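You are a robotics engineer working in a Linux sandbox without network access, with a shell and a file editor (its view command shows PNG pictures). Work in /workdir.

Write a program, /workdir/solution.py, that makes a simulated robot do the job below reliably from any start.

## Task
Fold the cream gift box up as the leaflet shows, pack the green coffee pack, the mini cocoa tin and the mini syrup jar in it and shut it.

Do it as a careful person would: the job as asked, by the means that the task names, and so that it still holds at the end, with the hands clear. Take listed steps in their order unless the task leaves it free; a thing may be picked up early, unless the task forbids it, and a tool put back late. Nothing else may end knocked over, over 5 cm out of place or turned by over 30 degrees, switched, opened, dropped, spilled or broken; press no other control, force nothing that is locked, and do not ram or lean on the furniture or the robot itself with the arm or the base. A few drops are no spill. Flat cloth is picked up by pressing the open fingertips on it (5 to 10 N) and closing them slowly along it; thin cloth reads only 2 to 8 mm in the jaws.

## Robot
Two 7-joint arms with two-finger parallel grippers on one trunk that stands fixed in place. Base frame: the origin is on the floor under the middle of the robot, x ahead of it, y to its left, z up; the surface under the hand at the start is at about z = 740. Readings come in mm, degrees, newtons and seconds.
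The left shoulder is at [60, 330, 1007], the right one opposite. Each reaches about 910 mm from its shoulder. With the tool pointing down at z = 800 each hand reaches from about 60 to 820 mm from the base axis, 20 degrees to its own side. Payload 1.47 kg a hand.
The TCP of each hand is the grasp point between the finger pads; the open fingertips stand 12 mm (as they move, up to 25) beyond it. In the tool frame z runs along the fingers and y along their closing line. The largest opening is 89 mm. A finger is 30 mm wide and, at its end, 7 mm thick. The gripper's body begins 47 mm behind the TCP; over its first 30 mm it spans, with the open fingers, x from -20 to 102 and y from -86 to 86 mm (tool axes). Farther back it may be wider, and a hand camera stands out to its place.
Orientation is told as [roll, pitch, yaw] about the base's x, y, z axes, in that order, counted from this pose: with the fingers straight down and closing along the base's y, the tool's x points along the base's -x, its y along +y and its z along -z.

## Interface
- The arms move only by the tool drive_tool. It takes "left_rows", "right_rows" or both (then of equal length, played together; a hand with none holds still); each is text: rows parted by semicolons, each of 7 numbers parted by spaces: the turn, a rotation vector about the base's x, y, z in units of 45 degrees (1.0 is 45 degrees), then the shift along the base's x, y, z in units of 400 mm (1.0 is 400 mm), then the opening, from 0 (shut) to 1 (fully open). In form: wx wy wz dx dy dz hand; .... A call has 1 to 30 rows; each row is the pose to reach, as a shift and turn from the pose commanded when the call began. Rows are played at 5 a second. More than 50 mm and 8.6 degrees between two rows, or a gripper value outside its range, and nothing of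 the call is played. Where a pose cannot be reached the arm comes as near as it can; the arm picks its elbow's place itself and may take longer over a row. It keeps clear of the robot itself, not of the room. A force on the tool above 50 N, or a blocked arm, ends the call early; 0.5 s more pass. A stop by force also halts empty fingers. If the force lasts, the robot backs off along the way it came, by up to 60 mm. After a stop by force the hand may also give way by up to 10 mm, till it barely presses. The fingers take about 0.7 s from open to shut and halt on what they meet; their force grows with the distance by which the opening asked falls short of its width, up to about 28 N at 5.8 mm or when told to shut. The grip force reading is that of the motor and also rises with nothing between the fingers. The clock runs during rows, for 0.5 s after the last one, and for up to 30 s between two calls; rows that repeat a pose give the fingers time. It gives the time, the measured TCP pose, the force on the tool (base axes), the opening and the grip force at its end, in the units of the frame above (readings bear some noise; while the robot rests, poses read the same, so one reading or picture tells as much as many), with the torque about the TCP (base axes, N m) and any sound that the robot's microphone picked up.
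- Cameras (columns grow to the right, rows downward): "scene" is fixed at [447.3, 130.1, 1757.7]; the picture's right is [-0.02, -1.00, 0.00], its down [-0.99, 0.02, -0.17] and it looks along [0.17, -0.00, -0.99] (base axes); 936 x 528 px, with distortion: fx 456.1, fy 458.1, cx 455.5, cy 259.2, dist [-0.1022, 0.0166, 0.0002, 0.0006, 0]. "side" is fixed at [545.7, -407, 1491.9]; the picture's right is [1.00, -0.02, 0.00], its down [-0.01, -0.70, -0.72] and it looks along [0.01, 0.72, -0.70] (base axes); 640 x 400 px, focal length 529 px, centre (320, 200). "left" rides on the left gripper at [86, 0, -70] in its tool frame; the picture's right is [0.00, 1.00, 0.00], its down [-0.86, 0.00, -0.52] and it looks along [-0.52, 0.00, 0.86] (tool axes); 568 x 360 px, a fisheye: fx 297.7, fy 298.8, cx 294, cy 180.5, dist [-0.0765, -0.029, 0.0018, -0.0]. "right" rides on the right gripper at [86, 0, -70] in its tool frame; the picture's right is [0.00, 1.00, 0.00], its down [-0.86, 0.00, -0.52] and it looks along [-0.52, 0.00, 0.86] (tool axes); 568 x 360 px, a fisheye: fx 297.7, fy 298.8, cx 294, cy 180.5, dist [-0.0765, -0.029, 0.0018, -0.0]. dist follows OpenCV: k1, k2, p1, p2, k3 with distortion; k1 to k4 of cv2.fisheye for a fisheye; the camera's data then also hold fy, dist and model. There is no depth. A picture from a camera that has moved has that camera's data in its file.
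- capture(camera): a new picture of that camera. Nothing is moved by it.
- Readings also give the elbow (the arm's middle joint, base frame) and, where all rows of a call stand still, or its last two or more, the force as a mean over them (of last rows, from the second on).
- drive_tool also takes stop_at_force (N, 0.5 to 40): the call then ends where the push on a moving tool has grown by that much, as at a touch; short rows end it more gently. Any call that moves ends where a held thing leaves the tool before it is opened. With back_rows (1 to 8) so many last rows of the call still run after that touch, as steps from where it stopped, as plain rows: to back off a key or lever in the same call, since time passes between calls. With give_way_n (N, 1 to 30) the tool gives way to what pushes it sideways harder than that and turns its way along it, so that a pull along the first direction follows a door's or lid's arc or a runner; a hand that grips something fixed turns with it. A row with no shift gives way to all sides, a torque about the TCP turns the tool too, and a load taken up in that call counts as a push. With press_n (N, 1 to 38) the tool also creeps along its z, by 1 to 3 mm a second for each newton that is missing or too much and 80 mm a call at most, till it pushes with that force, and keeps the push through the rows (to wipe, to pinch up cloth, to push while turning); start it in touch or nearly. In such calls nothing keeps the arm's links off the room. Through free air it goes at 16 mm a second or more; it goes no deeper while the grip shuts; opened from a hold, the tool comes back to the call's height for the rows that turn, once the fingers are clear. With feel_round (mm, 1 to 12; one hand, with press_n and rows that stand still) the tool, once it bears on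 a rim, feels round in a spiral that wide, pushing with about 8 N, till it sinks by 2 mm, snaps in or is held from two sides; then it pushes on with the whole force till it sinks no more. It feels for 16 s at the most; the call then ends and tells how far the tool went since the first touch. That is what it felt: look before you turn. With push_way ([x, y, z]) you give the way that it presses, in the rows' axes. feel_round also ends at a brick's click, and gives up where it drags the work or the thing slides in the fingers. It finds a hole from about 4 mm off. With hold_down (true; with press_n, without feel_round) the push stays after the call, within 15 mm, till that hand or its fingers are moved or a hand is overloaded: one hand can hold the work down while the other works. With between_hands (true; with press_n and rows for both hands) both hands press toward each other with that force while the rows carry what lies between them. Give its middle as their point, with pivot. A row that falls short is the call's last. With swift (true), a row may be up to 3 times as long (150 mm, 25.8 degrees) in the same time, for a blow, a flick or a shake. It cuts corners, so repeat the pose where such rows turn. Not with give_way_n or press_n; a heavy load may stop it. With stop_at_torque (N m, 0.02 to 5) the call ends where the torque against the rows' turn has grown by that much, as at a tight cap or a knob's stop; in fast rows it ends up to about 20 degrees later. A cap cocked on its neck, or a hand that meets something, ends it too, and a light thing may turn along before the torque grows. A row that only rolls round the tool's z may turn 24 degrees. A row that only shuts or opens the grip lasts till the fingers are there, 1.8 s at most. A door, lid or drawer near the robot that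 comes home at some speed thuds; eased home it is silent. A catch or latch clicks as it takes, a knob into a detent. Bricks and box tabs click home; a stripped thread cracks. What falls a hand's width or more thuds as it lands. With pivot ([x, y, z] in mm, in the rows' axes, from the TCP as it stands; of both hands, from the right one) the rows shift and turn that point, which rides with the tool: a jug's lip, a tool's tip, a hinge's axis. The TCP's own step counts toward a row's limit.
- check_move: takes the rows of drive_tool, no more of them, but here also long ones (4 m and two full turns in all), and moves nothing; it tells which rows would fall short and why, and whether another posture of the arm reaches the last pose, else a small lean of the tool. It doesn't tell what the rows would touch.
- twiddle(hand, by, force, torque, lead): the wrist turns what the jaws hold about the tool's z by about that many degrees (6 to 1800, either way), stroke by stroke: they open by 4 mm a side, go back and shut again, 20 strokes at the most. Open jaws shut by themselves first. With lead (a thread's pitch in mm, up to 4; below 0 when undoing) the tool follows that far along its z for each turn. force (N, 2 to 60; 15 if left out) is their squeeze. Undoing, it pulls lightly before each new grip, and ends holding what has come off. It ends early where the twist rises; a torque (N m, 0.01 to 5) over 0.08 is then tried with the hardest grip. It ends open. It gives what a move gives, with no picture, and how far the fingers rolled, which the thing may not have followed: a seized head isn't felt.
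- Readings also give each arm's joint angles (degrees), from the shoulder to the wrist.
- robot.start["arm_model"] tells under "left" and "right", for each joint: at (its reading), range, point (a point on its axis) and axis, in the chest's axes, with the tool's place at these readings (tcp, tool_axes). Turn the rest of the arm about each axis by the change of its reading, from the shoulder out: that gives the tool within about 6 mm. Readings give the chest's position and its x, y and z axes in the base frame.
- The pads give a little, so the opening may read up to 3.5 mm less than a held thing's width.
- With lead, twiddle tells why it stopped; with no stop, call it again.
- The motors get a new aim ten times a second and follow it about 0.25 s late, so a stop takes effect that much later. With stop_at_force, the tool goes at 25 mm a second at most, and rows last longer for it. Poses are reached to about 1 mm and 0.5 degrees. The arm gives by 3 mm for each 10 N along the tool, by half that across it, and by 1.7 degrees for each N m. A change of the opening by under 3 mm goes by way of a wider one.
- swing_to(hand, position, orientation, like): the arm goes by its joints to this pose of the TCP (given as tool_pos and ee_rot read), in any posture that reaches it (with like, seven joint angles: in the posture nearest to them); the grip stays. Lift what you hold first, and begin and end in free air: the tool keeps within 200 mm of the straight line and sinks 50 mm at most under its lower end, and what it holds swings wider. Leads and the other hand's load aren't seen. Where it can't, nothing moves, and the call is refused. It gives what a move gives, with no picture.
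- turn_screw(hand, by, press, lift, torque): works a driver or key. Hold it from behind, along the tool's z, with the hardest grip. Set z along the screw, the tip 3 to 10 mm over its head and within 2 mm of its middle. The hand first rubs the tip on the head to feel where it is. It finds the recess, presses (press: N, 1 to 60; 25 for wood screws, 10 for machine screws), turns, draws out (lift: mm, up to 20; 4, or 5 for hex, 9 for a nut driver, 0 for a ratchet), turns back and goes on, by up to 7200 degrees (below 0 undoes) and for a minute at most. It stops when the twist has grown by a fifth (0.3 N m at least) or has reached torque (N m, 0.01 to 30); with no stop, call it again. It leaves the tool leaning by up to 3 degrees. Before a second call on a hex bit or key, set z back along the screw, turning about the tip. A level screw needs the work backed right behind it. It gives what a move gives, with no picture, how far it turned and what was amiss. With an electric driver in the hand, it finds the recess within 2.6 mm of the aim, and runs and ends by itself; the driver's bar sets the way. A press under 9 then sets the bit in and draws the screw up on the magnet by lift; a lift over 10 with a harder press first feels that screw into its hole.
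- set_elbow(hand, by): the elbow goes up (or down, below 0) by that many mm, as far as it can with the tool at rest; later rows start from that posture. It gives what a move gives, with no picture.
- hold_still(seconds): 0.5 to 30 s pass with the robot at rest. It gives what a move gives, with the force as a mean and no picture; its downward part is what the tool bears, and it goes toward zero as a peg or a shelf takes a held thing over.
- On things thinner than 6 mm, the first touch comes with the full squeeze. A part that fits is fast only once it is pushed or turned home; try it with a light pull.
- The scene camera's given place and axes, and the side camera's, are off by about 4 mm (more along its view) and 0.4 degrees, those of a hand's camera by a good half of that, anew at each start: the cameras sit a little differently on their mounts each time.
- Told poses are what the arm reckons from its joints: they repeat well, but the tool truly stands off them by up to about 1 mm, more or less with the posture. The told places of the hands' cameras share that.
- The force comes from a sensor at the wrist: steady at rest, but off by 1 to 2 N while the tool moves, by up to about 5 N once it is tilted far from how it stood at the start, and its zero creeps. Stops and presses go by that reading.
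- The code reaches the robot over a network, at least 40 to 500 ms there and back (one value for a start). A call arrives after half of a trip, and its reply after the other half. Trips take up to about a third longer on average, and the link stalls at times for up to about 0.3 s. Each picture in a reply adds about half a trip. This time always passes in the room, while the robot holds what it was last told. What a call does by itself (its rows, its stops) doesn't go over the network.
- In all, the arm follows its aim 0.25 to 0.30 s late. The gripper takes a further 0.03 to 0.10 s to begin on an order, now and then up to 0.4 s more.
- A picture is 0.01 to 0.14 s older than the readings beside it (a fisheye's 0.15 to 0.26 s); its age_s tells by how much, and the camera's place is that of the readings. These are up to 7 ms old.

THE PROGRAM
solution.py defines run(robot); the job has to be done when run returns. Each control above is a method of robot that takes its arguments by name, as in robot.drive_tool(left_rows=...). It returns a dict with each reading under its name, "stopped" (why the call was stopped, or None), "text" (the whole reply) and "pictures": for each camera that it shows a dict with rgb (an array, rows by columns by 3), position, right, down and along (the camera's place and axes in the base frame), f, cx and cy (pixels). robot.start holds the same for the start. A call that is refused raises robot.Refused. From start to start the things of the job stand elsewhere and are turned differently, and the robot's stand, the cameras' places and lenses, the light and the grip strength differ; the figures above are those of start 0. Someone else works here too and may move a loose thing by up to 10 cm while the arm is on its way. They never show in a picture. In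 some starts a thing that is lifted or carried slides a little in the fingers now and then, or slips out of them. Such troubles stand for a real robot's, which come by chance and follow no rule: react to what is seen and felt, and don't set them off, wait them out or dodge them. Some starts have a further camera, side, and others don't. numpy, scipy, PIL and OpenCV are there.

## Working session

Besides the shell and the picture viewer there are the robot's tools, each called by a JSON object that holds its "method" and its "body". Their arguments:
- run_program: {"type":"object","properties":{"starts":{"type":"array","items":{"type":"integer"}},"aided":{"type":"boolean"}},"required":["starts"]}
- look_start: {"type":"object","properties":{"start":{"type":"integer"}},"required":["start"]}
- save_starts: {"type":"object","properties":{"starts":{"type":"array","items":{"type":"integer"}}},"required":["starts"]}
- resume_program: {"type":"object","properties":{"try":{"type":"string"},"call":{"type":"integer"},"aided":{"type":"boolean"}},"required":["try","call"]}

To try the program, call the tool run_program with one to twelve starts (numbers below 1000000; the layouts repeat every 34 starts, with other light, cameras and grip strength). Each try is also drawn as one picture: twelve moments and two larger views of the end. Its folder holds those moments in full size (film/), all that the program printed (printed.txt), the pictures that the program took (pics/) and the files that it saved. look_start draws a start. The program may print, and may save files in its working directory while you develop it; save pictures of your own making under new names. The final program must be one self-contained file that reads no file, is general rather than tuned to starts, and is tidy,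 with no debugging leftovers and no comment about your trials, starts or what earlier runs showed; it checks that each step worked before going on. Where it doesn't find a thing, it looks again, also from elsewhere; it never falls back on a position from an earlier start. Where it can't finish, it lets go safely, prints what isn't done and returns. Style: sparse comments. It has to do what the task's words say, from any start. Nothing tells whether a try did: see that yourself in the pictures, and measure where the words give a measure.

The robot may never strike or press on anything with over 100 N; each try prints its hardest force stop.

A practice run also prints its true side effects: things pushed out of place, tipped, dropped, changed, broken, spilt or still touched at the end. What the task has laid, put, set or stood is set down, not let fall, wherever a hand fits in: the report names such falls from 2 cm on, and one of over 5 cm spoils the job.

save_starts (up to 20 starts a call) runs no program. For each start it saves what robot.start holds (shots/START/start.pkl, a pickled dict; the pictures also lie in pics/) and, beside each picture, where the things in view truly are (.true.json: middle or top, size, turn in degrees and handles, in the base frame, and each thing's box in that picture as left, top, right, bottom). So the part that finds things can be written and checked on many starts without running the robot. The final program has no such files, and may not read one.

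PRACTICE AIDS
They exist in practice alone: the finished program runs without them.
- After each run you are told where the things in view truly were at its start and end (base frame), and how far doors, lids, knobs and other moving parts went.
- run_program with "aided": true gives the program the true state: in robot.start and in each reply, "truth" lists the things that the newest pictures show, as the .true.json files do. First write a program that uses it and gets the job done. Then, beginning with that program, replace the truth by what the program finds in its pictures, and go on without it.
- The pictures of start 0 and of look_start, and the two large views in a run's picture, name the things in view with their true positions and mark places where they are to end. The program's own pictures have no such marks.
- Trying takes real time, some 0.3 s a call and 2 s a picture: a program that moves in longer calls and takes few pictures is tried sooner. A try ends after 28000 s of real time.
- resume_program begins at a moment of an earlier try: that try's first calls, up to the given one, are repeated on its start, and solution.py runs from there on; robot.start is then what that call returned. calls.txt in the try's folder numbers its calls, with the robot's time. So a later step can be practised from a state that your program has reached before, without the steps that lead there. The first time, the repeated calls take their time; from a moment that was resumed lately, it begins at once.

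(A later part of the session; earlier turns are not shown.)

{"method": "run_program", "body": {"starts": [116,117,118,119,105,125,128,131], "aided": true}}

```text
start 116: the program ran to its end; ended at 680 s after 394 calls; force stops 0; side effects: none; picture: runs/068_start116/film.png
truly, at the start (base frame, mm): cream gift box middle [550.0, 213.0, 741.0], turned -123.0 degrees; green coffee pack middle [682.0, 420.0, 756.0], turned -156.0 degrees; cream gift box inside top [554.0, 211.0, 743.0], turned -123.0 degrees; mini cocoa tin middle [493.0, 412.0, 758.0], turned -156.0 degrees; mini syrup jar middle [499.0, 493.0, 760.0], turned 125.0 degrees; cream gift box right inner wall middle [454.0, 66.0, 741.0], turned to 0.0 degrees (shut 90.0, open 0.0); cream gift box right wall top middle [470.0, 90.0, 741.0], turned to -0.0 degrees (shut 90.0, open 0.0); cream gift box right outer wall middle [485.0, 114.0, 741.0], turned to -0.0 degrees (shut 90.0, open 0.0); cream gift box right back ear middle [553.0, 78.0, 741.0], turned to 0.0 degrees (shut 90.0, open 0.0); cream gift box right front ear middle [426.0, 161.0, 741.0], turned to -0.0 degrees (shut 90.0, open 0.0); cream gift box right lid wing middle [624.0, 46.0, 741.0], turned to 0.0 degrees (shut 90.0, open 0.0); cream gift box back wall middle [615.0, 171.0, 741.0], turned to -0.0 degrees (shut 90.0, open 0.0); cream gift box front wall middle [486.0, 255.0, 741.0], turned to 0.0 degrees (shut 90.0, open 0.0); cream gift box lid middle [678.0, 130.0, 741.0], turned to -0.0 degrees (shut 90.0, open 0.0); cream gift box tuck flap middle [738.0, 91.0, 741.0], turned to -0.0 degrees (shut 90.0, open 0.0); cream gift box left front ear middle [548.0, 349.0, 741.0], turned to -0.0 degrees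 (shut 90.0, open 0.0)
truly, at the end (base frame, mm): cream gift box middle [462.0, 62.0, 741.0], turned -87.0 degrees; green coffee pack middle [464.0, 110.0, 759.0], turned 94.0 degrees; cream gift box inside top [466.0, 62.0, 743.0], turned -87.0 degrees; mini cocoa tin middle [485.0, 56.0, 761.0], turned 180.0 degrees; mini syrup jar middle [453.0, 14.0, 763.0], turned 98.0 degrees; cream gift box left wall top middle [457.0, 152.0, 792.0], turned to 91.1 degrees (shut 90.0, open 0.0); cream gift box left front ear middle [426.0, 150.0, 768.0], turned to 89.4 degrees (shut 90.0, open 0.0); cream gift box left outer wall middle [457.0, 155.0, 767.0], turned to 89.4 degrees (shut 90.0, open 0.0); cream gift box left lid wing middle [457.0, 144.0, 774.0], turned to 88.7 degrees (shut 90.0, open 0.0); cream gift box left inner wall middle [458.0, 148.0, 768.0], turned to 88.1 degrees (shut 90.0, open 0.0); cream gift box left back ear middle [486.0, 153.0, 765.0], turned to 89.4 degrees (shut 90.0, open 0.0); cream gift box lid middle [462.0, 62.0, 792.0], turned to 89.1 degrees (shut 90.0, open 0.0); cream gift box tuck flap middle [413.0, 59.0, 769.0], turned to 89.9 degrees (shut 90.0, open 0.0); cream gift box front wall middle [408.0, 59.0, 767.0], turned to 84.2 degrees (shut 90.0, open 0.0); cream gift box back wall middle [513.0, 64.0, 767.0], turned to 91.5 degrees (shut 90.0, open 0.0); cream gift box right wall top middle [467.0, -28.0, 792.0], turned to 92.9 degrees (shut 90.0, open 0.0)
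truly, parts that move: cream gift box right inner wall turns from 90 (shut) to 0 (open) degrees: 0 at the start, 0 to 106.1 on the way, 86.3 at the end; cream gift box right wall top turns from 90 (shut) to 0 (open) degrees: -0 at the start, -0 to 95.1 on the way, 92.9 at the end; cream gift box right outer wall turns from 90 (shut) to 0 (open) degrees: -0 at the start, -0 to 90.5 on the way, 89.4 at the end; cream gift box right back ear turns from 90 (shut) to 0 (open) degrees: 0 at the start, -0.7 to 149.7 on the way, 89.4 at the end; cream gift box right front ear turns from 90 (shut) to 0 (open) degrees: -0 at the start, -0 to 159.6 on the way, 89.4 at the end; cream gift box right lid wing turns from 90 (shut) to 0 (open) degrees: 0 at the start, -1.3 to 172 on the way, 89.3 at the end; cream gift box back wall turns from 90 (shut) to 0 (open) degrees: -0 at the start, -0 to 139.7 on the way, 91.5 at the end; cream gift box front wall turns from 90 (shut) to 0 (open) degrees: 0 at the start, 0 to 91.3 on the way, 84.2 at the end

start 117: the program ran to its end; ended at 671 s after 417 calls; force stops 0; side effects: none; picture: runs/068_start117/film.png
truly, at the start (base frame, mm): cream gift box middle [579.0, 92.0, 741.0], turned -86.0 degrees; green coffee pack middle [585.0, 417.0, 756.0], turned 99.0 degrees; cream gift box inside top [583.0, 92.0, 743.0], turned -86.0 degrees; mini cocoa tin middle [487.0, 328.0, 758.0], turned 180.0 degrees; mini syrup jar middle [650.0, 288.0, 760.0], turned -99.0 degrees; cream gift box right front ear middle [512.0, -25.0, 741.0], turned to -0.0 degrees (shut 90.0, open 0.0); cream gift box right wall top middle [590.0, -56.0, 741.0], turned to -0.0 degrees (shut 90.0, open 0.0); cream gift box right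 outer wall middle [588.0, -27.0, 741.0], turned to -0.0 degrees (shut 90.0, open 0.0); cream gift box right inner wall middle [592.0, -83.0, 741.0], turned to 0.0 degrees (shut 90.0, open 0.0); cream gift box front wall middle [503.0, 86.0, 741.0], turned to 0.0 degrees (shut 90.0, open 0.0); cream gift box right back ear middle [663.0, -14.0, 741.0], turned to 0.0 degrees (shut 90.0, open 0.0); cream gift box back wall middle [656.0, 98.0, 741.0], turned to -0.0 degrees (shut 90.0, open 0.0); cream gift box left front ear middle [495.0, 198.0, 741.0], turned to -0.0 degrees (shut 90.0, open 0.0); cream gift box left inner wall middle [566.0, 267.0, 741.0], turned to 0.0 degrees (shut 90.0, open 0.0); cream gift box left wall top middle [568.0, 239.0, 741.0], turned to -0.0 degrees (shut 90.0, open 0.0); cream gift box left outer wall middle [570.0, 211.0, 741.0], turned to -0.0 degrees (shut 90.0, open 0.0)
truly, at the end (base frame, mm): cream gift box middle [482.0, -36.0, 741.0], turned -88.0 degrees; green coffee pack middle [486.0, 18.0, 759.0], turned 97.0 degrees; cream gift box inside top [486.0, -36.0, 743.0], turned -88.0 degrees; mini cocoa tin middle [508.0, -41.0, 761.0], turned 146.0 degrees; mini syrup jar middle [472.0, -84.0, 763.0], turned -127.0 degrees; cream gift box left wall top middle [478.0, 54.0, 793.0], turned to 90.0 degrees (shut 90.0, open 0.0); cream gift box left front ear middle [446.0, 53.0, 768.0], turned to 89.4 degrees (shut 90.0, open 0.0); cream gift box right wall top middle [486.0, -126.0, 792.0], turned to 91.5 degrees (shut 90.0, open 0.0); cream gift box left outer wall middle [478.0, 57.0, 767.0], turned to 89.4 degrees (shut 90.0, open 0.0); cream gift box right front ear middle [454.0, -128.0, 768.0], turned to 89.4 degrees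 (shut 90.0, open 0.0); cream gift box left lid wing middle [478.0, 46.0, 774.0], turned to 89.2 degrees (shut 90.0, open 0.0); cream gift box left inner wall middle [478.0, 50.0, 768.0], turned to 89.2 degrees (shut 90.0, open 0.0); cream gift box right outer wall middle [486.0, -130.0, 767.0], turned to 89.4 degrees (shut 90.0, open 0.0); cream gift box left back ear middle [507.0, 55.0, 765.0], turned to 89.4 degrees (shut 90.0, open 0.0); cream gift box right lid wing middle [485.0, -118.0, 774.0], turned to 89.2 degrees (shut 90.0, open 0.0); cream gift box right inner wall middle [486.0, -122.0, 768.0], turned to 87.7 degrees (shut 90.0, open 0.0)
truly, parts that move: cream gift box right front ear turns from 90 (shut) to 0 (open) degrees: -0 at the start, -0 to 147.1 on the way, 89.4 at the end; cream gift box right wall top turns from 90 (shut) to 0 (open) degrees: -0 at the start, -0 to 94 on the way, 91.5 at the end; cream gift box right outer wall turns from 90 (shut) to 0 (open) degrees: -0 at the start, -0 to 90.5 on the way, 89.4 at the end; cream gift box right inner wall turns from 90 (shut) to 0 (open) degrees: 0 at the start, 0 to 104.4 on the way, 87.7 at the end; cream gift box front wall turns from 90 (shut) to 0 (open) degrees: 0 at the start, 0 to 91.5 on the way, 83.9 at the end; cream gift box right back ear turns from 90 (shut) to 0 (open) degrees: 0 at the start, -0.7 to 152.5 on the way, 89.4 at the end; cream gift box back wall turns from 90 (shut) to 0 (open) degrees: -0 at the start, -0 to 140.3 on the way, 91.5 at the end; cream gift box left front ear turns from 90 (shut) to 0 (open) degrees: -0 at the start, -0.1 to 150.7 on the way, 89.4 at the end

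start 118: the program ran to its end; ended at 652 s after 368 calls; force stops 0; side effects: none; picture: runs/068_start118/film.png
truly, at the start (base frame, mm): cream gift box middle [517.0, 154.0, 741.0], turned -72.0 degrees; green coffee pack middle [702.0, 373.0, 756.0], turned 104.0 degrees; cream gift box inside top [521.0, 155.0, 743.0], turned -72.0 degrees; mini cocoa tin middle [512.0, 516.0, 758.0], turned -168.0 degrees; mini syrup jar middle [414.0, 390.0, 760.0], turned 118.0 degrees; cream gift box right front ear middle [479.0, 24.0, 741.0], turned to -0.0 degrees (shut 90.0, open 0.0); cream gift box right outer wall middle [553.0, 41.0, 741.0], turned to -0.0 degrees (shut 90.0, open 0.0); cream gift box right wall top middle [562.0, 13.0, 741.0], turned to -0.0 degrees (shut 90.0, open 0.0); cream gift box right inner wall middle [571.0, -13.0, 741.0], turned to 0.0 degrees (shut 90.0, open 0.0); cream gift box front wall middle [444.0, 130.0, 741.0], turned to 0.0 degrees (shut 90.0, open 0.0); cream gift box left inner wall middle [463.0, 321.0, 741.0], turned to 0.0 degrees (shut 90.0, open 0.0); cream gift box right back ear middle [623.0, 70.0, 741.0], turned to 0.0 degrees (shut 90.0, open 0.0); cream gift box left wall top middle [472.0, 295.0, 741.0], turned to -0.0 degrees (shut 90.0, open 0.0); cream gift box back wall middle [590.0, 178.0, 741.0], turned to -0.0 degrees (shut 90.0, open 0.0); cream gift box left outer wall middle [480.0, 267.0, 741.0], turned to -0.0 degrees (shut 90.0, open 0.0); cream gift box left front ear middle [410.0, 237.0, 741.0], turned to -0.0 degrees (shut 90.0, open 0.0)
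truly, at the end (base frame, mm): cream gift box middle [463.0, 63.0, 741.0], turned -89.0 degrees; green coffee pack middle [467.0, 112.0, 759.0], turned 94.0 degrees; cream gift box inside top [467.0, 63.0, 743.0], turned -89.0 degrees; mini cocoa tin middle [485.0, 56.0, 761.0], turned 165.0 degrees; mini syrup jar middle [450.0, 16.0, 763.0], turned 90.0 degrees; cream gift box left wall top middle [461.0, 153.0, 793.0], turned to 86.6 degrees (shut 90.0, open 0.0); cream gift box left front ear middle [429.0, 152.0, 768.0], turned to 89.4 degrees (shut 90.0, open 0.0); cream gift box left lid wing middle [461.0, 145.0, 774.0], turned to 88.9 degrees (shut 90.0, open 0.0); cream gift box left outer wall middle [461.0, 156.0, 767.0], turned to 89.4 degrees (shut 90.0, open 0.0); cream gift box left inner wall middle [461.0, 149.0, 768.0], turned to 92.5 degrees (shut 90.0, open 0.0); cream gift box left back ear middle [490.0, 154.0, 765.0], turned to 89.4 degrees (shut 90.0, open 0.0); cream gift box lid middle [463.0, 63.0, 792.0], turned to 88.8 degrees (shut 90.0, open 0.0); cream gift box tuck flap middle [414.0, 62.0, 770.0], turned to 90.0 degrees (shut 90.0, open 0.0); cream gift box front wall middle [409.0, 62.0, 767.0], turned to 83.2 degrees (shut 90.0, open 0.0); cream gift box back wall middle [514.0, 64.0, 767.0], turned to 91.5 degrees (shut 90.0, open 0.0); cream gift box right wall top middle [465.0, -27.0, 793.0], turned to 88.0 degrees (shut 90.0, open 0.0)
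truly, parts that move: cream gift box right front ear turns from 90 (shut) to 0 (open) degrees: -0 at the start, -0 to 154.7 on the way, 89.4 at the end; cream gift box right outer wall turns from 90 (shut) to 0 (open) degrees: -0 at the start, -0 to 90.5 on the way, 89.4 at the end; cream gift box right wall top turns from 90 (shut) to 0 (open) degrees: -0 at the start, -0 to 91 on the way, 88 at the end; cream gift box right inner wall turns from 90 (shut) to 0 (open) degrees: 0 at the start, 0 to 109.4 on the way, 91.2 at the end; cream gift box front wall turns from 90 (shut) to 0 (open) degrees: 0 at the start, 0 to 91.2 on the way, 83.2 at the end; cream gift box left inner wall turns from 90 (shut) to 0 (open) degrees: 0 at the start, 0 to 109.3 on the way, 92.5 at the end; cream gift box right back ear turns from 90 (shut) to 0 (open) degrees: 0 at the start, -0.8 to 149.1 on the way, 89.4 at the end; cream gift box left wall top turns from 90 (shut) to 0 (open) degrees: -0 at the start, -0 to 89.9 on the way, 86.6 at the end

start 119: the program ran to its end; ended at 641 s after 409 calls; force stops 0; side effects: none; picture: runs/068_start119/film.png
truly, at the start (base frame, mm): cream gift box middle [502.0, 100.0, 741.0], turned -84.0 degrees; green coffee pack middle [743.0, 273.0, 756.0], turned -160.0 degrees; cream gift box inside top [506.0, 100.0, 743.0], turned -84.0 degrees; mini cocoa tin middle [524.0, 349.0, 758.0], turned -66.0 degrees; mini syrup jar middle [644.0, 319.0, 760.0], turned -5.0 degrees; cream gift box right front ear middle [439.0, -20.0, 741.0], turned to -0.0 degrees (shut 90.0, open 0.0); cream gift box right outer wall middle [515.0, -19.0, 741.0], turned to -0.0 degrees (shut 90.0, open 0.0); cream gift box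 front wall middle [425.0, 91.0, 741.0], turned to -0.0 degrees (shut 90.0, open 0.0); cream gift box right wall top middle [518.0, -47.0, 741.0], turned to 0.0 degrees (shut 90.0, open 0.0); cream gift box right inner wall middle [521.0, -75.0, 741.0], turned to 0.0 degrees (shut 90.0, open 0.0); cream gift box left inner wall middle [482.0, 274.0, 741.0], turned to 0.0 degrees (shut 90.0, open 0.0); cream gift box right back ear middle [589.0, -3.0, 741.0], turned to 0.0 degrees (shut 90.0, open 0.0); cream gift box left wall top middle [485.0, 247.0, 741.0], turned to 0.0 degrees (shut 90.0, open 0.0); cream gift box back wall middle [578.0, 108.0, 741.0], turned to -0.0 degrees (shut 90.0, open 0.0); cream gift box left front ear middle [414.0, 203.0, 741.0], turned to -0.0 degrees (shut 90.0, open 0.0); cream gift box left outer wall middle [488.0, 218.0, 741.0], turned to -0.0 degrees (shut 90.0, open 0.0)
truly, at the end (base frame, mm): cream gift box middle [469.0, -27.0, 741.0], turned -90.0 degrees; green coffee pack middle [472.0, 23.0, 759.0], turned -88.0 degrees; cream gift box inside top [473.0, -27.0, 743.0], turned -90.0 degrees; mini cocoa tin middle [492.0, -35.0, 761.0], turned -96.0 degrees; mini syrup jar middle [455.0, -75.0, 763.0], turned -35.0 degrees; cream gift box left wall top middle [469.0, 63.0, 793.0], turned to 86.3 degrees (shut 90.0, open 0.0); cream gift box left front ear middle [437.0, 63.0, 768.0], turned to 89.4 degrees (shut 90.0, open 0.0); cream gift box left outer wall middle [469.0, 66.0, 767.0], turned to 89.4 degrees (shut 90.0, open 0.0); cream gift box left lid wing middle [469.0, 55.0, 773.0], turned to 88.7 degrees (shut 90.0, open 0.0); cream gift box left inner wall middle [469.0, 59.0, 768.0], turned to 92.9 degrees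 (shut 90.0, open 0.0); cream gift box right wall top middle [470.0, -117.0, 793.0], turned to 87.4 degrees (shut 90.0, open 0.0); cream gift box right front ear middle [437.0, -117.0, 768.0], turned to 89.4 degrees (shut 90.0, open 0.0); cream gift box left back ear middle [497.0, 63.0, 765.0], turned to 89.4 degrees (shut 90.0, open 0.0); cream gift box right outer wall middle [470.0, -121.0, 767.0], turned to 89.4 degrees (shut 90.0, open 0.0); cream gift box right lid wing middle [469.0, -110.0, 773.0], turned to 88.7 degrees (shut 90.0, open 0.0); cream gift box right inner wall middle [470.0, -114.0, 768.0], turned to 91.8 degrees (shut 90.0, open 0.0)
truly, parts that move: cream gift box right front ear turns from 90 (shut) to 0 (open) degrees: -0 at the start, -0 to 156.5 on the way, 89.4 at the end; cream gift box right outer wall turns from 90 (shut) to 0 (open) degrees: -0 at the start, -0 to 90.5 on the way, 89.4 at the end; cream gift box front wall turns from 90 (shut) to 0 (open) degrees: -0 at the start, -0 to 91.4 on the way, 83.2 at the end; cream gift box right wall top turns from 90 (shut) to 0 (open) degrees: 0 at the start, 0 to 90.1 on the way, 87.4 at the end; cream gift box right inner wall turns from 90 (shut) to 0 (open) degrees: 0 at the start, 0 to 109.7 on the way, 91.8 at the end; cream gift box left inner wall turns from 90 (shut) to 0 (open) degrees: 0 at the start, 0 to 103.9 on the way, 92.9 at the end; cream gift box right back ear turns from 90 (shut) to 0 (open) degrees: 0 at the start, -0.8 to 148.3 on the way, 89.4 at the end; cream gift box left wall top turns from 90 (shut) to 0 (open) degrees: 0 at the start, 0 to 91.2 on the way, 86.3 at the end

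start 105: the program ran to its end; ended at 749 s after 399 calls; force stops 0; side effects: none; picture: runs/068_start105/film.png
truly, at the start (base frame, mm): cream gift box middle [607.0, 103.0, 741.0], turned -160.0 degrees; green coffee pack middle [677.0, 304.0, 756.0], turned 112.0 degrees; cream gift box inside top [608.0, 99.0, 743.0], turned -160.0 degrees; mini cocoa tin middle [769.0, 353.0, 758.0], turned 75.0 degrees; mini syrup jar middle [502.0, 467.0, 760.0], turned -133.0 degrees; cream gift box right inner wall middle [441.0, 44.0, 741.0], turned to -0.0 degrees (shut 90.0, open 0.0); cream gift box right wall top middle [468.0, 53.0, 741.0], turned to -0.0 degrees (shut 90.0, open 0.0); cream gift box right outer wall middle [495.0, 63.0, 741.0], turned to -0.0 degrees (shut 90.0, open 0.0); cream gift box right back ear middle [527.0, -6.0, 741.0], turned to 0.0 degrees (shut 90.0, open 0.0); cream gift box right front ear middle [476.0, 137.0, 741.0], turned to -0.0 degrees (shut 90.0, open 0.0); cream gift box right lid wing middle [564.0, -75.0, 741.0], turned to 0.0 degrees (shut 90.0, open 0.0); cream gift box back wall middle [633.0, 30.0, 741.0], turned to -0.0 degrees (shut 90.0, open 0.0); cream gift box lid middle [658.0, -41.0, 741.0], turned to -0.0 degrees (shut 90.0, open 0.0); cream gift box front wall middle [581.0, 175.0, 741.0], turned to 0.0 degrees (shut 90.0, open 0.0); cream gift box tuck flap middle [682.0, -108.0, 741.0], turned to 0.0 degrees (shut 90.0, open 0.0); cream gift box left back ear middle [738.0, 70.0, 741.0], turned to 0.0 degrees (shut 90.0, open 0.0)
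truly, at the end (base frame, mm): cream gift box middle [470.0, 20.0, 741.0], turned -88.0 degrees; green coffee pack middle [471.0, 68.0, 759.0], turned 93.0 degrees; cream gift box inside top [474.0, 20.0, 743.0], turned -88.0 degrees; mini cocoa tin middle [492.0, 13.0, 761.0], turned 45.0 degrees; mini syrup jar middle [460.0, -28.0, 763.0], turned -161.0 degrees; cream gift box left wall top middle [467.0, 110.0, 793.0], turned to 89.8 degrees (shut 90.0, open 0.0); cream gift box left front ear middle [435.0, 109.0, 768.0], turned to 89.4 degrees (shut 90.0, open 0.0); cream gift box left outer wall middle [467.0, 113.0, 767.0], turned to 89.4 degrees (shut 90.0, open 0.0); cream gift box left lid wing middle [467.0, 102.0, 774.0], turned to 89.9 degrees (shut 90.0, open 0.0); cream gift box left inner wall middle [467.0, 106.0, 768.0], turned to 89.3 degrees (shut 90.0, open 0.0); cream gift box left back ear middle [496.0, 111.0, 765.0], turned to 89.4 degrees (shut 90.0, open 0.0); cream gift box lid middle [470.0, 20.0, 792.0], turned to 88.7 degrees (shut 90.0, open 0.0); cream gift box tuck flap middle [420.0, 18.0, 770.0], turned to 90.1 degrees (shut 90.0, open 0.0); cream gift box front wall middle [416.0, 18.0, 767.0], turned to 83.9 degrees (shut 90.0, open 0.0); cream gift box right wall top middle [472.0, -70.0, 792.0], turned to 91.9 degrees (shut 90.0, open 0.0); cream gift box right front ear middle [440.0, -71.0, 768.0], turned to 89.4 degrees (shut 90.0, open 0.0)
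truly, parts that move: cream gift box right inner wall turns from 90 (shut) to 0 (open) degrees: -0 at the start, -0 to 103.7 on the way, 87.2 at the end; cream gift box right wall top turns from 90 (shut) to 0 (open) degrees: -0 at the start, -0 to 94.4 on the way, 91.9 at the end; cream gift box right outer wall turns from 90 (shut) to 0 (open) degrees: -0 at the start, -0 to 90.5 on the way, 89.4 at the end; cream gift box right back ear turns from 90 (shut) to 0 (open) degrees: 0 at the start, -0.8 to 149.5 on the way, 89.4 at the end; cream gift box right front ear turns from 90 (shut) to 0 (open) degrees: -0 at the start, -0 to 149.6 on the way, 89.4 at the end; cream gift box right lid wing turns from 90 (shut) to 0 (open) degrees: 0 at the start, -1.3 to 172 on the way, 90.1 at the end; cream gift box back wall turns from 90 (shut) to 0 (open) degrees: -0 at the start, -0 to 139.8 on the way, 91.5 at the end; cream gift box lid turns from 90 (shut) to 0 (open) degrees: -0 at the start, -0 to 88.7 on the way, 88.7 at the end

start 125: the program ran to its end; ended at 393 s after 228 calls; force stops 0; side effects: none; picture: runs/068_start125/film.png
truly, at the start (base frame, mm): cream gift box middle [515.0, 46.0, 741.0], turned -99.0 degrees; green coffee pack middle [745.0, 361.0, 756.0], turned -112.0 degrees; cream gift box inside top [519.0, 45.0, 743.0], turned -99.0 degrees; mini cocoa tin middle [596.0, 288.0, 758.0], turned 69.0 degrees; mini syrup jar middle [566.0, 378.0, 760.0], turned 48.0 degrees; cream gift box left inner wall middle [542.0, 220.0, 741.0], turned to 0.0 degrees (shut 90.0, open 0.0); cream gift box left wall top middle [538.0, 192.0, 741.0], turned to -0.0 degrees (shut 90.0, open 0.0); cream gift box right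 front ear middle [422.0, -53.0, 741.0], turned to -0.0 degrees (shut 90.0, open 0.0); cream gift box front wall middle [439.0, 58.0, 741.0], turned to 0.0 degrees (shut 90.0, open 0.0); cream gift box right outer wall middle [496.0, -72.0, 741.0], turned to -0.0 degrees (shut 90.0, open 0.0); cream gift box left front ear middle [458.0, 169.0, 741.0], turned to -0.0 degrees (shut 90.0, open 0.0); cream gift box left outer wall middle [533.0, 163.0, 741.0], turned to -0.0 degrees (shut 90.0, open 0.0); cream gift box right wall top middle [491.0, -100.0, 741.0], turned to -0.0 degrees (shut 90.0, open 0.0); cream gift box right inner wall middle [487.0, -128.0, 741.0], turned to 0.0 degrees (shut 90.0, open 0.0); cream gift box right back ear middle [572.0, -77.0, 741.0], turned to 0.0 degrees (shut 90.0, open 0.0); cream gift box back wall middle [591.0, 34.0, 741.0], turned to -0.0 degrees (shut 90.0, open 0.0)
truly, at the end (base frame, mm): cream gift box middle [466.0, -35.0, 741.0], turned -90.0 degrees; green coffee pack middle [745.0, 361.0, 756.0], turned -112.0 degrees; cream gift box inside top [470.0, -35.0, 743.0], turned -90.0 degrees; mini cocoa tin middle [596.0, 288.0, 758.0], turned 69.0 degrees; mini syrup jar middle [566.0, 378.0, 760.0], turned 48.0 degrees; cream gift box left lid wing middle [527.0, 65.0, 843.0], turned to 0.7 degrees (shut 90.0, open 0.0); cream gift box left wall top middle [466.0, 55.0, 792.0], turned to 92.3 degrees (shut 90.0, open 0.0); cream gift box right lid wing middle [527.0, -136.0, 843.0], turned to 0.1 degrees (shut 90.0, open 0.0); cream gift box left front ear middle [435.0, 55.0, 768.0], turned to 89.4 degrees (shut 90.0, open 0.0); cream gift box right wall top middle [466.0, -126.0, 792.0], turned to 92.2 degrees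 (shut 90.0, open 0.0); cream gift box left outer wall middle [466.0, 58.0, 767.0], turned to 89.4 degrees (shut 90.0, open 0.0); cream gift box right front ear middle [435.0, -125.0, 768.0], turned to 89.4 degrees (shut 90.0, open 0.0); cream gift box left inner wall middle [466.0, 51.0, 768.0], turned to 86.9 degrees (shut 90.0, open 0.0); cream gift box right outer wall middle [466.0, -129.0, 767.0], turned to 89.4 degrees (shut 90.0, open 0.0); cream gift box left back ear middle [498.0, 55.0, 768.0], turned to 89.4 degrees (shut 90.0, open 0.0); cream gift box right inner wall middle [466.0, -122.0, 768.0], turned to 87.0 degrees (shut 90.0, open 0.0)
truly, parts that move: cream gift box left inner wall turns from 90 (shut) to 0 (open) degrees: 0 at the start, 0 to 110.2 on the way, 86.9 at the end; cream gift box left wall top turns from 90 (shut) to 0 (open) degrees: -0 at the start, -0 to 95.8 on the way, 92.3 at the end; cream gift box right front ear turns from 90 (shut) to 0 (open) degrees: -0 at the start, -0 to 154.6 on the way, 89.4 at the end; cream gift box front wall turns from 90 (shut) to 0 (open) degrees: 0 at the start, 0 to 92.5 on the way, 84.6 at the end; cream gift box right outer wall turns from 90 (shut) to 0 (open) degrees: -0 at the start, -0 to 90.5 on the way, 89.4 at the end; cream gift box left front ear turns from 90 (shut) to 0 (open) degrees: -0 at the start, -0 to 151.8 on the way, 89.4 at the end; cream gift box left outer wall turns from 90 (shut) to 0 (open) degrees: -0 at the start, -0 to 90.5 on the way, 89.4 at the end; cream gift box right wall top turns from 90 (shut) to 0 (open) degrees: -0 at the start, -0 to 94.4 on the way, 92.2 at the end

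start 128: the program ran to its end; ended at 717 s after 383 calls; force stops 0; side effects: none; picture: runs/068_start128/film.png
truly, at the start (base frame, mm): cream gift box middle [480.0, 59.0, 741.0], turned -67.0 degrees; green coffee pack middle [677.0, 351.0, 756.0], turned 99.0 degrees; cream gift box inside top [484.0, 60.0, 743.0], turned -67.0 degrees; mini cocoa tin middle [626.0, 425.0, 758.0], turned 114.0 degrees; mini syrup jar middle [541.0, 392.0, 760.0], turned 39.0 degrees; cream gift box right outer wall middle [527.0, -51.0, 741.0], turned to -0.0 degrees (shut 90.0, open 0.0); cream gift box right wall top middle [538.0, -77.0, 741.0], turned to -0.0 degrees (shut 90.0, open 0.0); cream gift box right back ear middle [594.0, -15.0, 741.0], turned to 0.0 degrees (shut 90.0, open 0.0); cream gift box right inner wall middle [549.0, -103.0, 741.0], turned to 0.0 degrees (shut 90.0, open 0.0); cream gift box right front ear middle [455.0, -74.0, 741.0], turned to -0.0 degrees (shut 90.0, open 0.0); cream gift box back wall middle [551.0, 89.0, 741.0], turned to -0.0 degrees (shut 90.0, open 0.0); cream gift box front wall middle [409.0, 28.0, 741.0], turned to 0.0 degrees (shut 90.0, open 0.0); cream gift box right lid wing middle [660.0, 27.0, 741.0], turned to 0.0 degrees (shut 90.0, open 0.0); cream gift box left inner wall middle [411.0, 220.0, 741.0], turned to -0.0 degrees (shut 90.0, open 0.0); cream gift box lid middle [620.0, 119.0, 741.0], turned to -0.0 degrees (shut 90.0, open 0.0); cream gift box left wall top middle [422.0, 194.0, 741.0], turned to -0.0 degrees (shut 90.0, open 0.0)
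truly, at the end (base frame, mm): cream gift box middle [468.0, -31.0, 741.0], turned -88.0 degrees; green coffee pack middle [471.0, 15.0, 759.0], turned 92.0 degrees; cream gift box inside top [472.0, -31.0, 743.0], turned -88.0 degrees; mini cocoa tin middle [491.0, -40.0, 761.0], turned 58.0 degrees; mini syrup jar middle [456.0, -80.0, 763.0], turned 11.0 degrees; cream gift box left wall top middle [466.0, 59.0, 793.0], turned to 84.1 degrees (shut 90.0, open 0.0); cream gift box left front ear middle [433.0, 58.0, 768.0], turned to 89.4 degrees (shut 90.0, open 0.0); cream gift box left outer wall middle [466.0, 62.0, 767.0], turned to 89.5 degrees (shut 90.0, open 0.0); cream gift box right wall top middle [471.0, -122.0, 793.0], turned to 85.4 degrees (shut 90.0, open 0.0); cream gift box left lid wing middle [466.0, 50.0, 774.0], turned to 90.2 degrees (shut 90.0, open 0.0); cream gift box left inner wall middle [466.0, 55.0, 769.0], turned to 95.1 degrees (shut 90.0, open 0.0); cream gift box right front ear middle [439.0, -122.0, 768.0], turned to 89.5 degrees (shut 90.0, open 0.0); cream gift box left back ear middle [494.0, 60.0, 765.0], turned to 89.4 degrees (shut 90.0, open 0.0); cream gift box right outer wall middle [471.0, -125.0, 767.0], turned to 89.4 degrees (shut 90.0, open 0.0); cream gift box right lid wing middle [470.0, -113.0, 774.0], turned to 90.2 degrees (shut 90.0, open 0.0); cream gift box right inner wall middle [471.0, -118.0, 768.0], turned to 93.8 degrees (shut 90.0, open 0.0)
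truly, parts that move: cream gift box right outer wall turns from 90 (shut) to 0 (open) degrees: -0 at the start, -0 to 90.4 on the way, 89.4 at the end; cream gift box right wall top turns from 90 (shut) to 0 (open) degrees: -0 at the start, -0 to 90.1 on the way, 85.4 at the end; cream gift box right back ear turns from 90 (shut) to 0 (open) degrees: 0 at the start, -0.8 to 150.7 on the way, 89.4 at the end; cream gift box right inner wall turns from 90 (shut) to 0 (open) degrees: 0 at the start, 0 to 104.8 on the way, 93.8 at the end; cream gift box right front ear turns from 90 (shut) to 0 (open) degrees: -0 at the start, -0 to 152.5 on the way, 89.5 at the end; cream gift box back wall turns from 90 (shut) to 0 (open) degrees: -0 at the start, -0 to 139.6 on the way, 91.5 at the end; cream gift box front wall turns from 90 (shut) to 0 (open) degrees: 0 at the start, 0 to 92.4 on the way, 82.9 at the end; cream gift box right lid wing turns from 90 (shut) to 0 (open) degrees: 0 at the start, -1.3 to 172 on the way, 90.2 at the end

start 131: the program ran to its end; ended at 670 s after 403 calls; force stops 0; side effects: none; picture: runs/068_start131/film.png
truly, at the start (base frame, mm): cream gift box middle [615.0, 163.0, 741.0], turned -125.0 degrees; green coffee pack middle [698.0, 511.0, 756.0], turned -179.0 degrees; cream gift box inside top [619.0, 160.0, 743.0], turned -125.0 degrees; mini cocoa tin middle [535.0, 524.0, 758.0], turned -42.0 degrees; mini syrup jar middle [640.0, 394.0, 760.0], turned 110.0 degrees; cream gift box right inner wall middle [514.0, 19.0, 741.0], turned to 0.0 degrees (shut 90.0, open 0.0); cream gift box right wall top middle [530.0, 42.0, 741.0], turned to -0.0 degrees (shut 90.0, open 0.0); cream gift box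 right front ear middle [489.0, 115.0, 741.0], turned to -0.0 degrees (shut 90.0, open 0.0); cream gift box right outer wall middle [547.0, 65.0, 741.0], turned to -0.0 degrees (shut 90.0, open 0.0); cream gift box right back ear middle [613.0, 27.0, 741.0], turned to 0.0 degrees (shut 90.0, open 0.0); cream gift box front wall middle [553.0, 207.0, 741.0], turned to 0.0 degrees (shut 90.0, open 0.0); cream gift box right lid wing middle [683.0, -8.0, 741.0], turned to 0.0 degrees (shut 90.0, open 0.0); cream gift box back wall middle [678.0, 118.0, 741.0], turned to -0.0 degrees (shut 90.0, open 0.0); cream gift box left front ear middle [618.0, 298.0, 741.0], turned to -0.0 degrees (shut 90.0, open 0.0); cream gift box lid middle [740.0, 75.0, 741.0], turned to -0.0 degrees (shut 90.0, open 0.0); cream gift box left outer wall middle [684.0, 260.0, 741.0], turned to -0.0 degrees (shut 90.0, open 0.0)
truly, at the end (base frame, mm): cream gift box middle [472.0, 59.0, 741.0], turned -87.0 degrees; green coffee pack middle [472.0, 107.0, 759.0], turned 94.0 degrees; cream gift box inside top [476.0, 59.0, 743.0], turned -87.0 degrees; mini cocoa tin middle [494.0, 51.0, 761.0], turned -99.0 degrees; mini syrup jar middle [458.0, 10.0, 763.0], turned 81.0 degrees; cream gift box left wall top middle [468.0, 149.0, 792.0], turned to 91.5 degrees (shut 90.0, open 0.0); cream gift box left front ear middle [436.0, 148.0, 768.0], turned to 89.4 degrees (shut 90.0, open 0.0); cream gift box left outer wall middle [468.0, 152.0, 767.0], turned to 89.4 degrees (shut 90.0, open 0.0); cream gift box left lid wing middle [468.0, 141.0, 774.0], turned to 88.7 degrees (shut 90.0, open 0.0); cream gift box left inner wall middle [468.0, 145.0, 768.0], turned to 87.7 degrees (shut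 90.0, open 0.0); cream gift box left back ear middle [496.0, 150.0, 765.0], turned to 89.4 degrees (shut 90.0, open 0.0); cream gift box lid middle [472.0, 59.0, 792.0], turned to 89.2 degrees (shut 90.0, open 0.0); cream gift box tuck flap middle [423.0, 57.0, 769.0], turned to 89.8 degrees (shut 90.0, open 0.0); cream gift box front wall middle [418.0, 57.0, 767.0], turned to 83.8 degrees (shut 90.0, open 0.0); cream gift box back wall middle [523.0, 61.0, 767.0], turned to 91.5 degrees (shut 90.0, open 0.0); cream gift box right wall top middle [476.0, -31.0, 793.0], turned to 89.3 degrees (shut 90.0, open 0.0)
truly, parts that move: cream gift box right inner wall turns from 90 (shut) to 0 (open) degrees: 0 at the start, 0 to 105.9 on the way, 89.9 at the end; cream gift box right wall top turns from 90 (shut) to 0 (open) degrees: -0 at the start, -0 to 95.1 on the way, 89.3 at the end; cream gift box right front ear turns from 90 (shut) to 0 (open) degrees: -0 at the start, -0 to 151.5 on the way, 89.4 at the end; cream gift box right outer wall turns from 90 (shut) to 0 (open) degrees: -0 at the start, -0.7 to 90.5 on the way, 89.4 at the end; cream gift box right back ear turns from 90 (shut) to 0 (open) degrees: 0 at the start, -0.8 to 150.2 on the way, 89.4 at the end; cream gift box front wall turns from 90 (shut) to 0 (open) degrees: 0 at the start, 0 to 91.9 on the way, 83.8 at the end; cream gift box right lid wing turns from 90 (shut) to 0 (open) degrees: 0 at the start, -1.3 to 172 on the way, 89.4 at the end; cream gift box back wall turns from 90 (shut) to 0 (open) degrees: -0 at the start, -0 to 139.7 on the way, 91.5 at the end
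```

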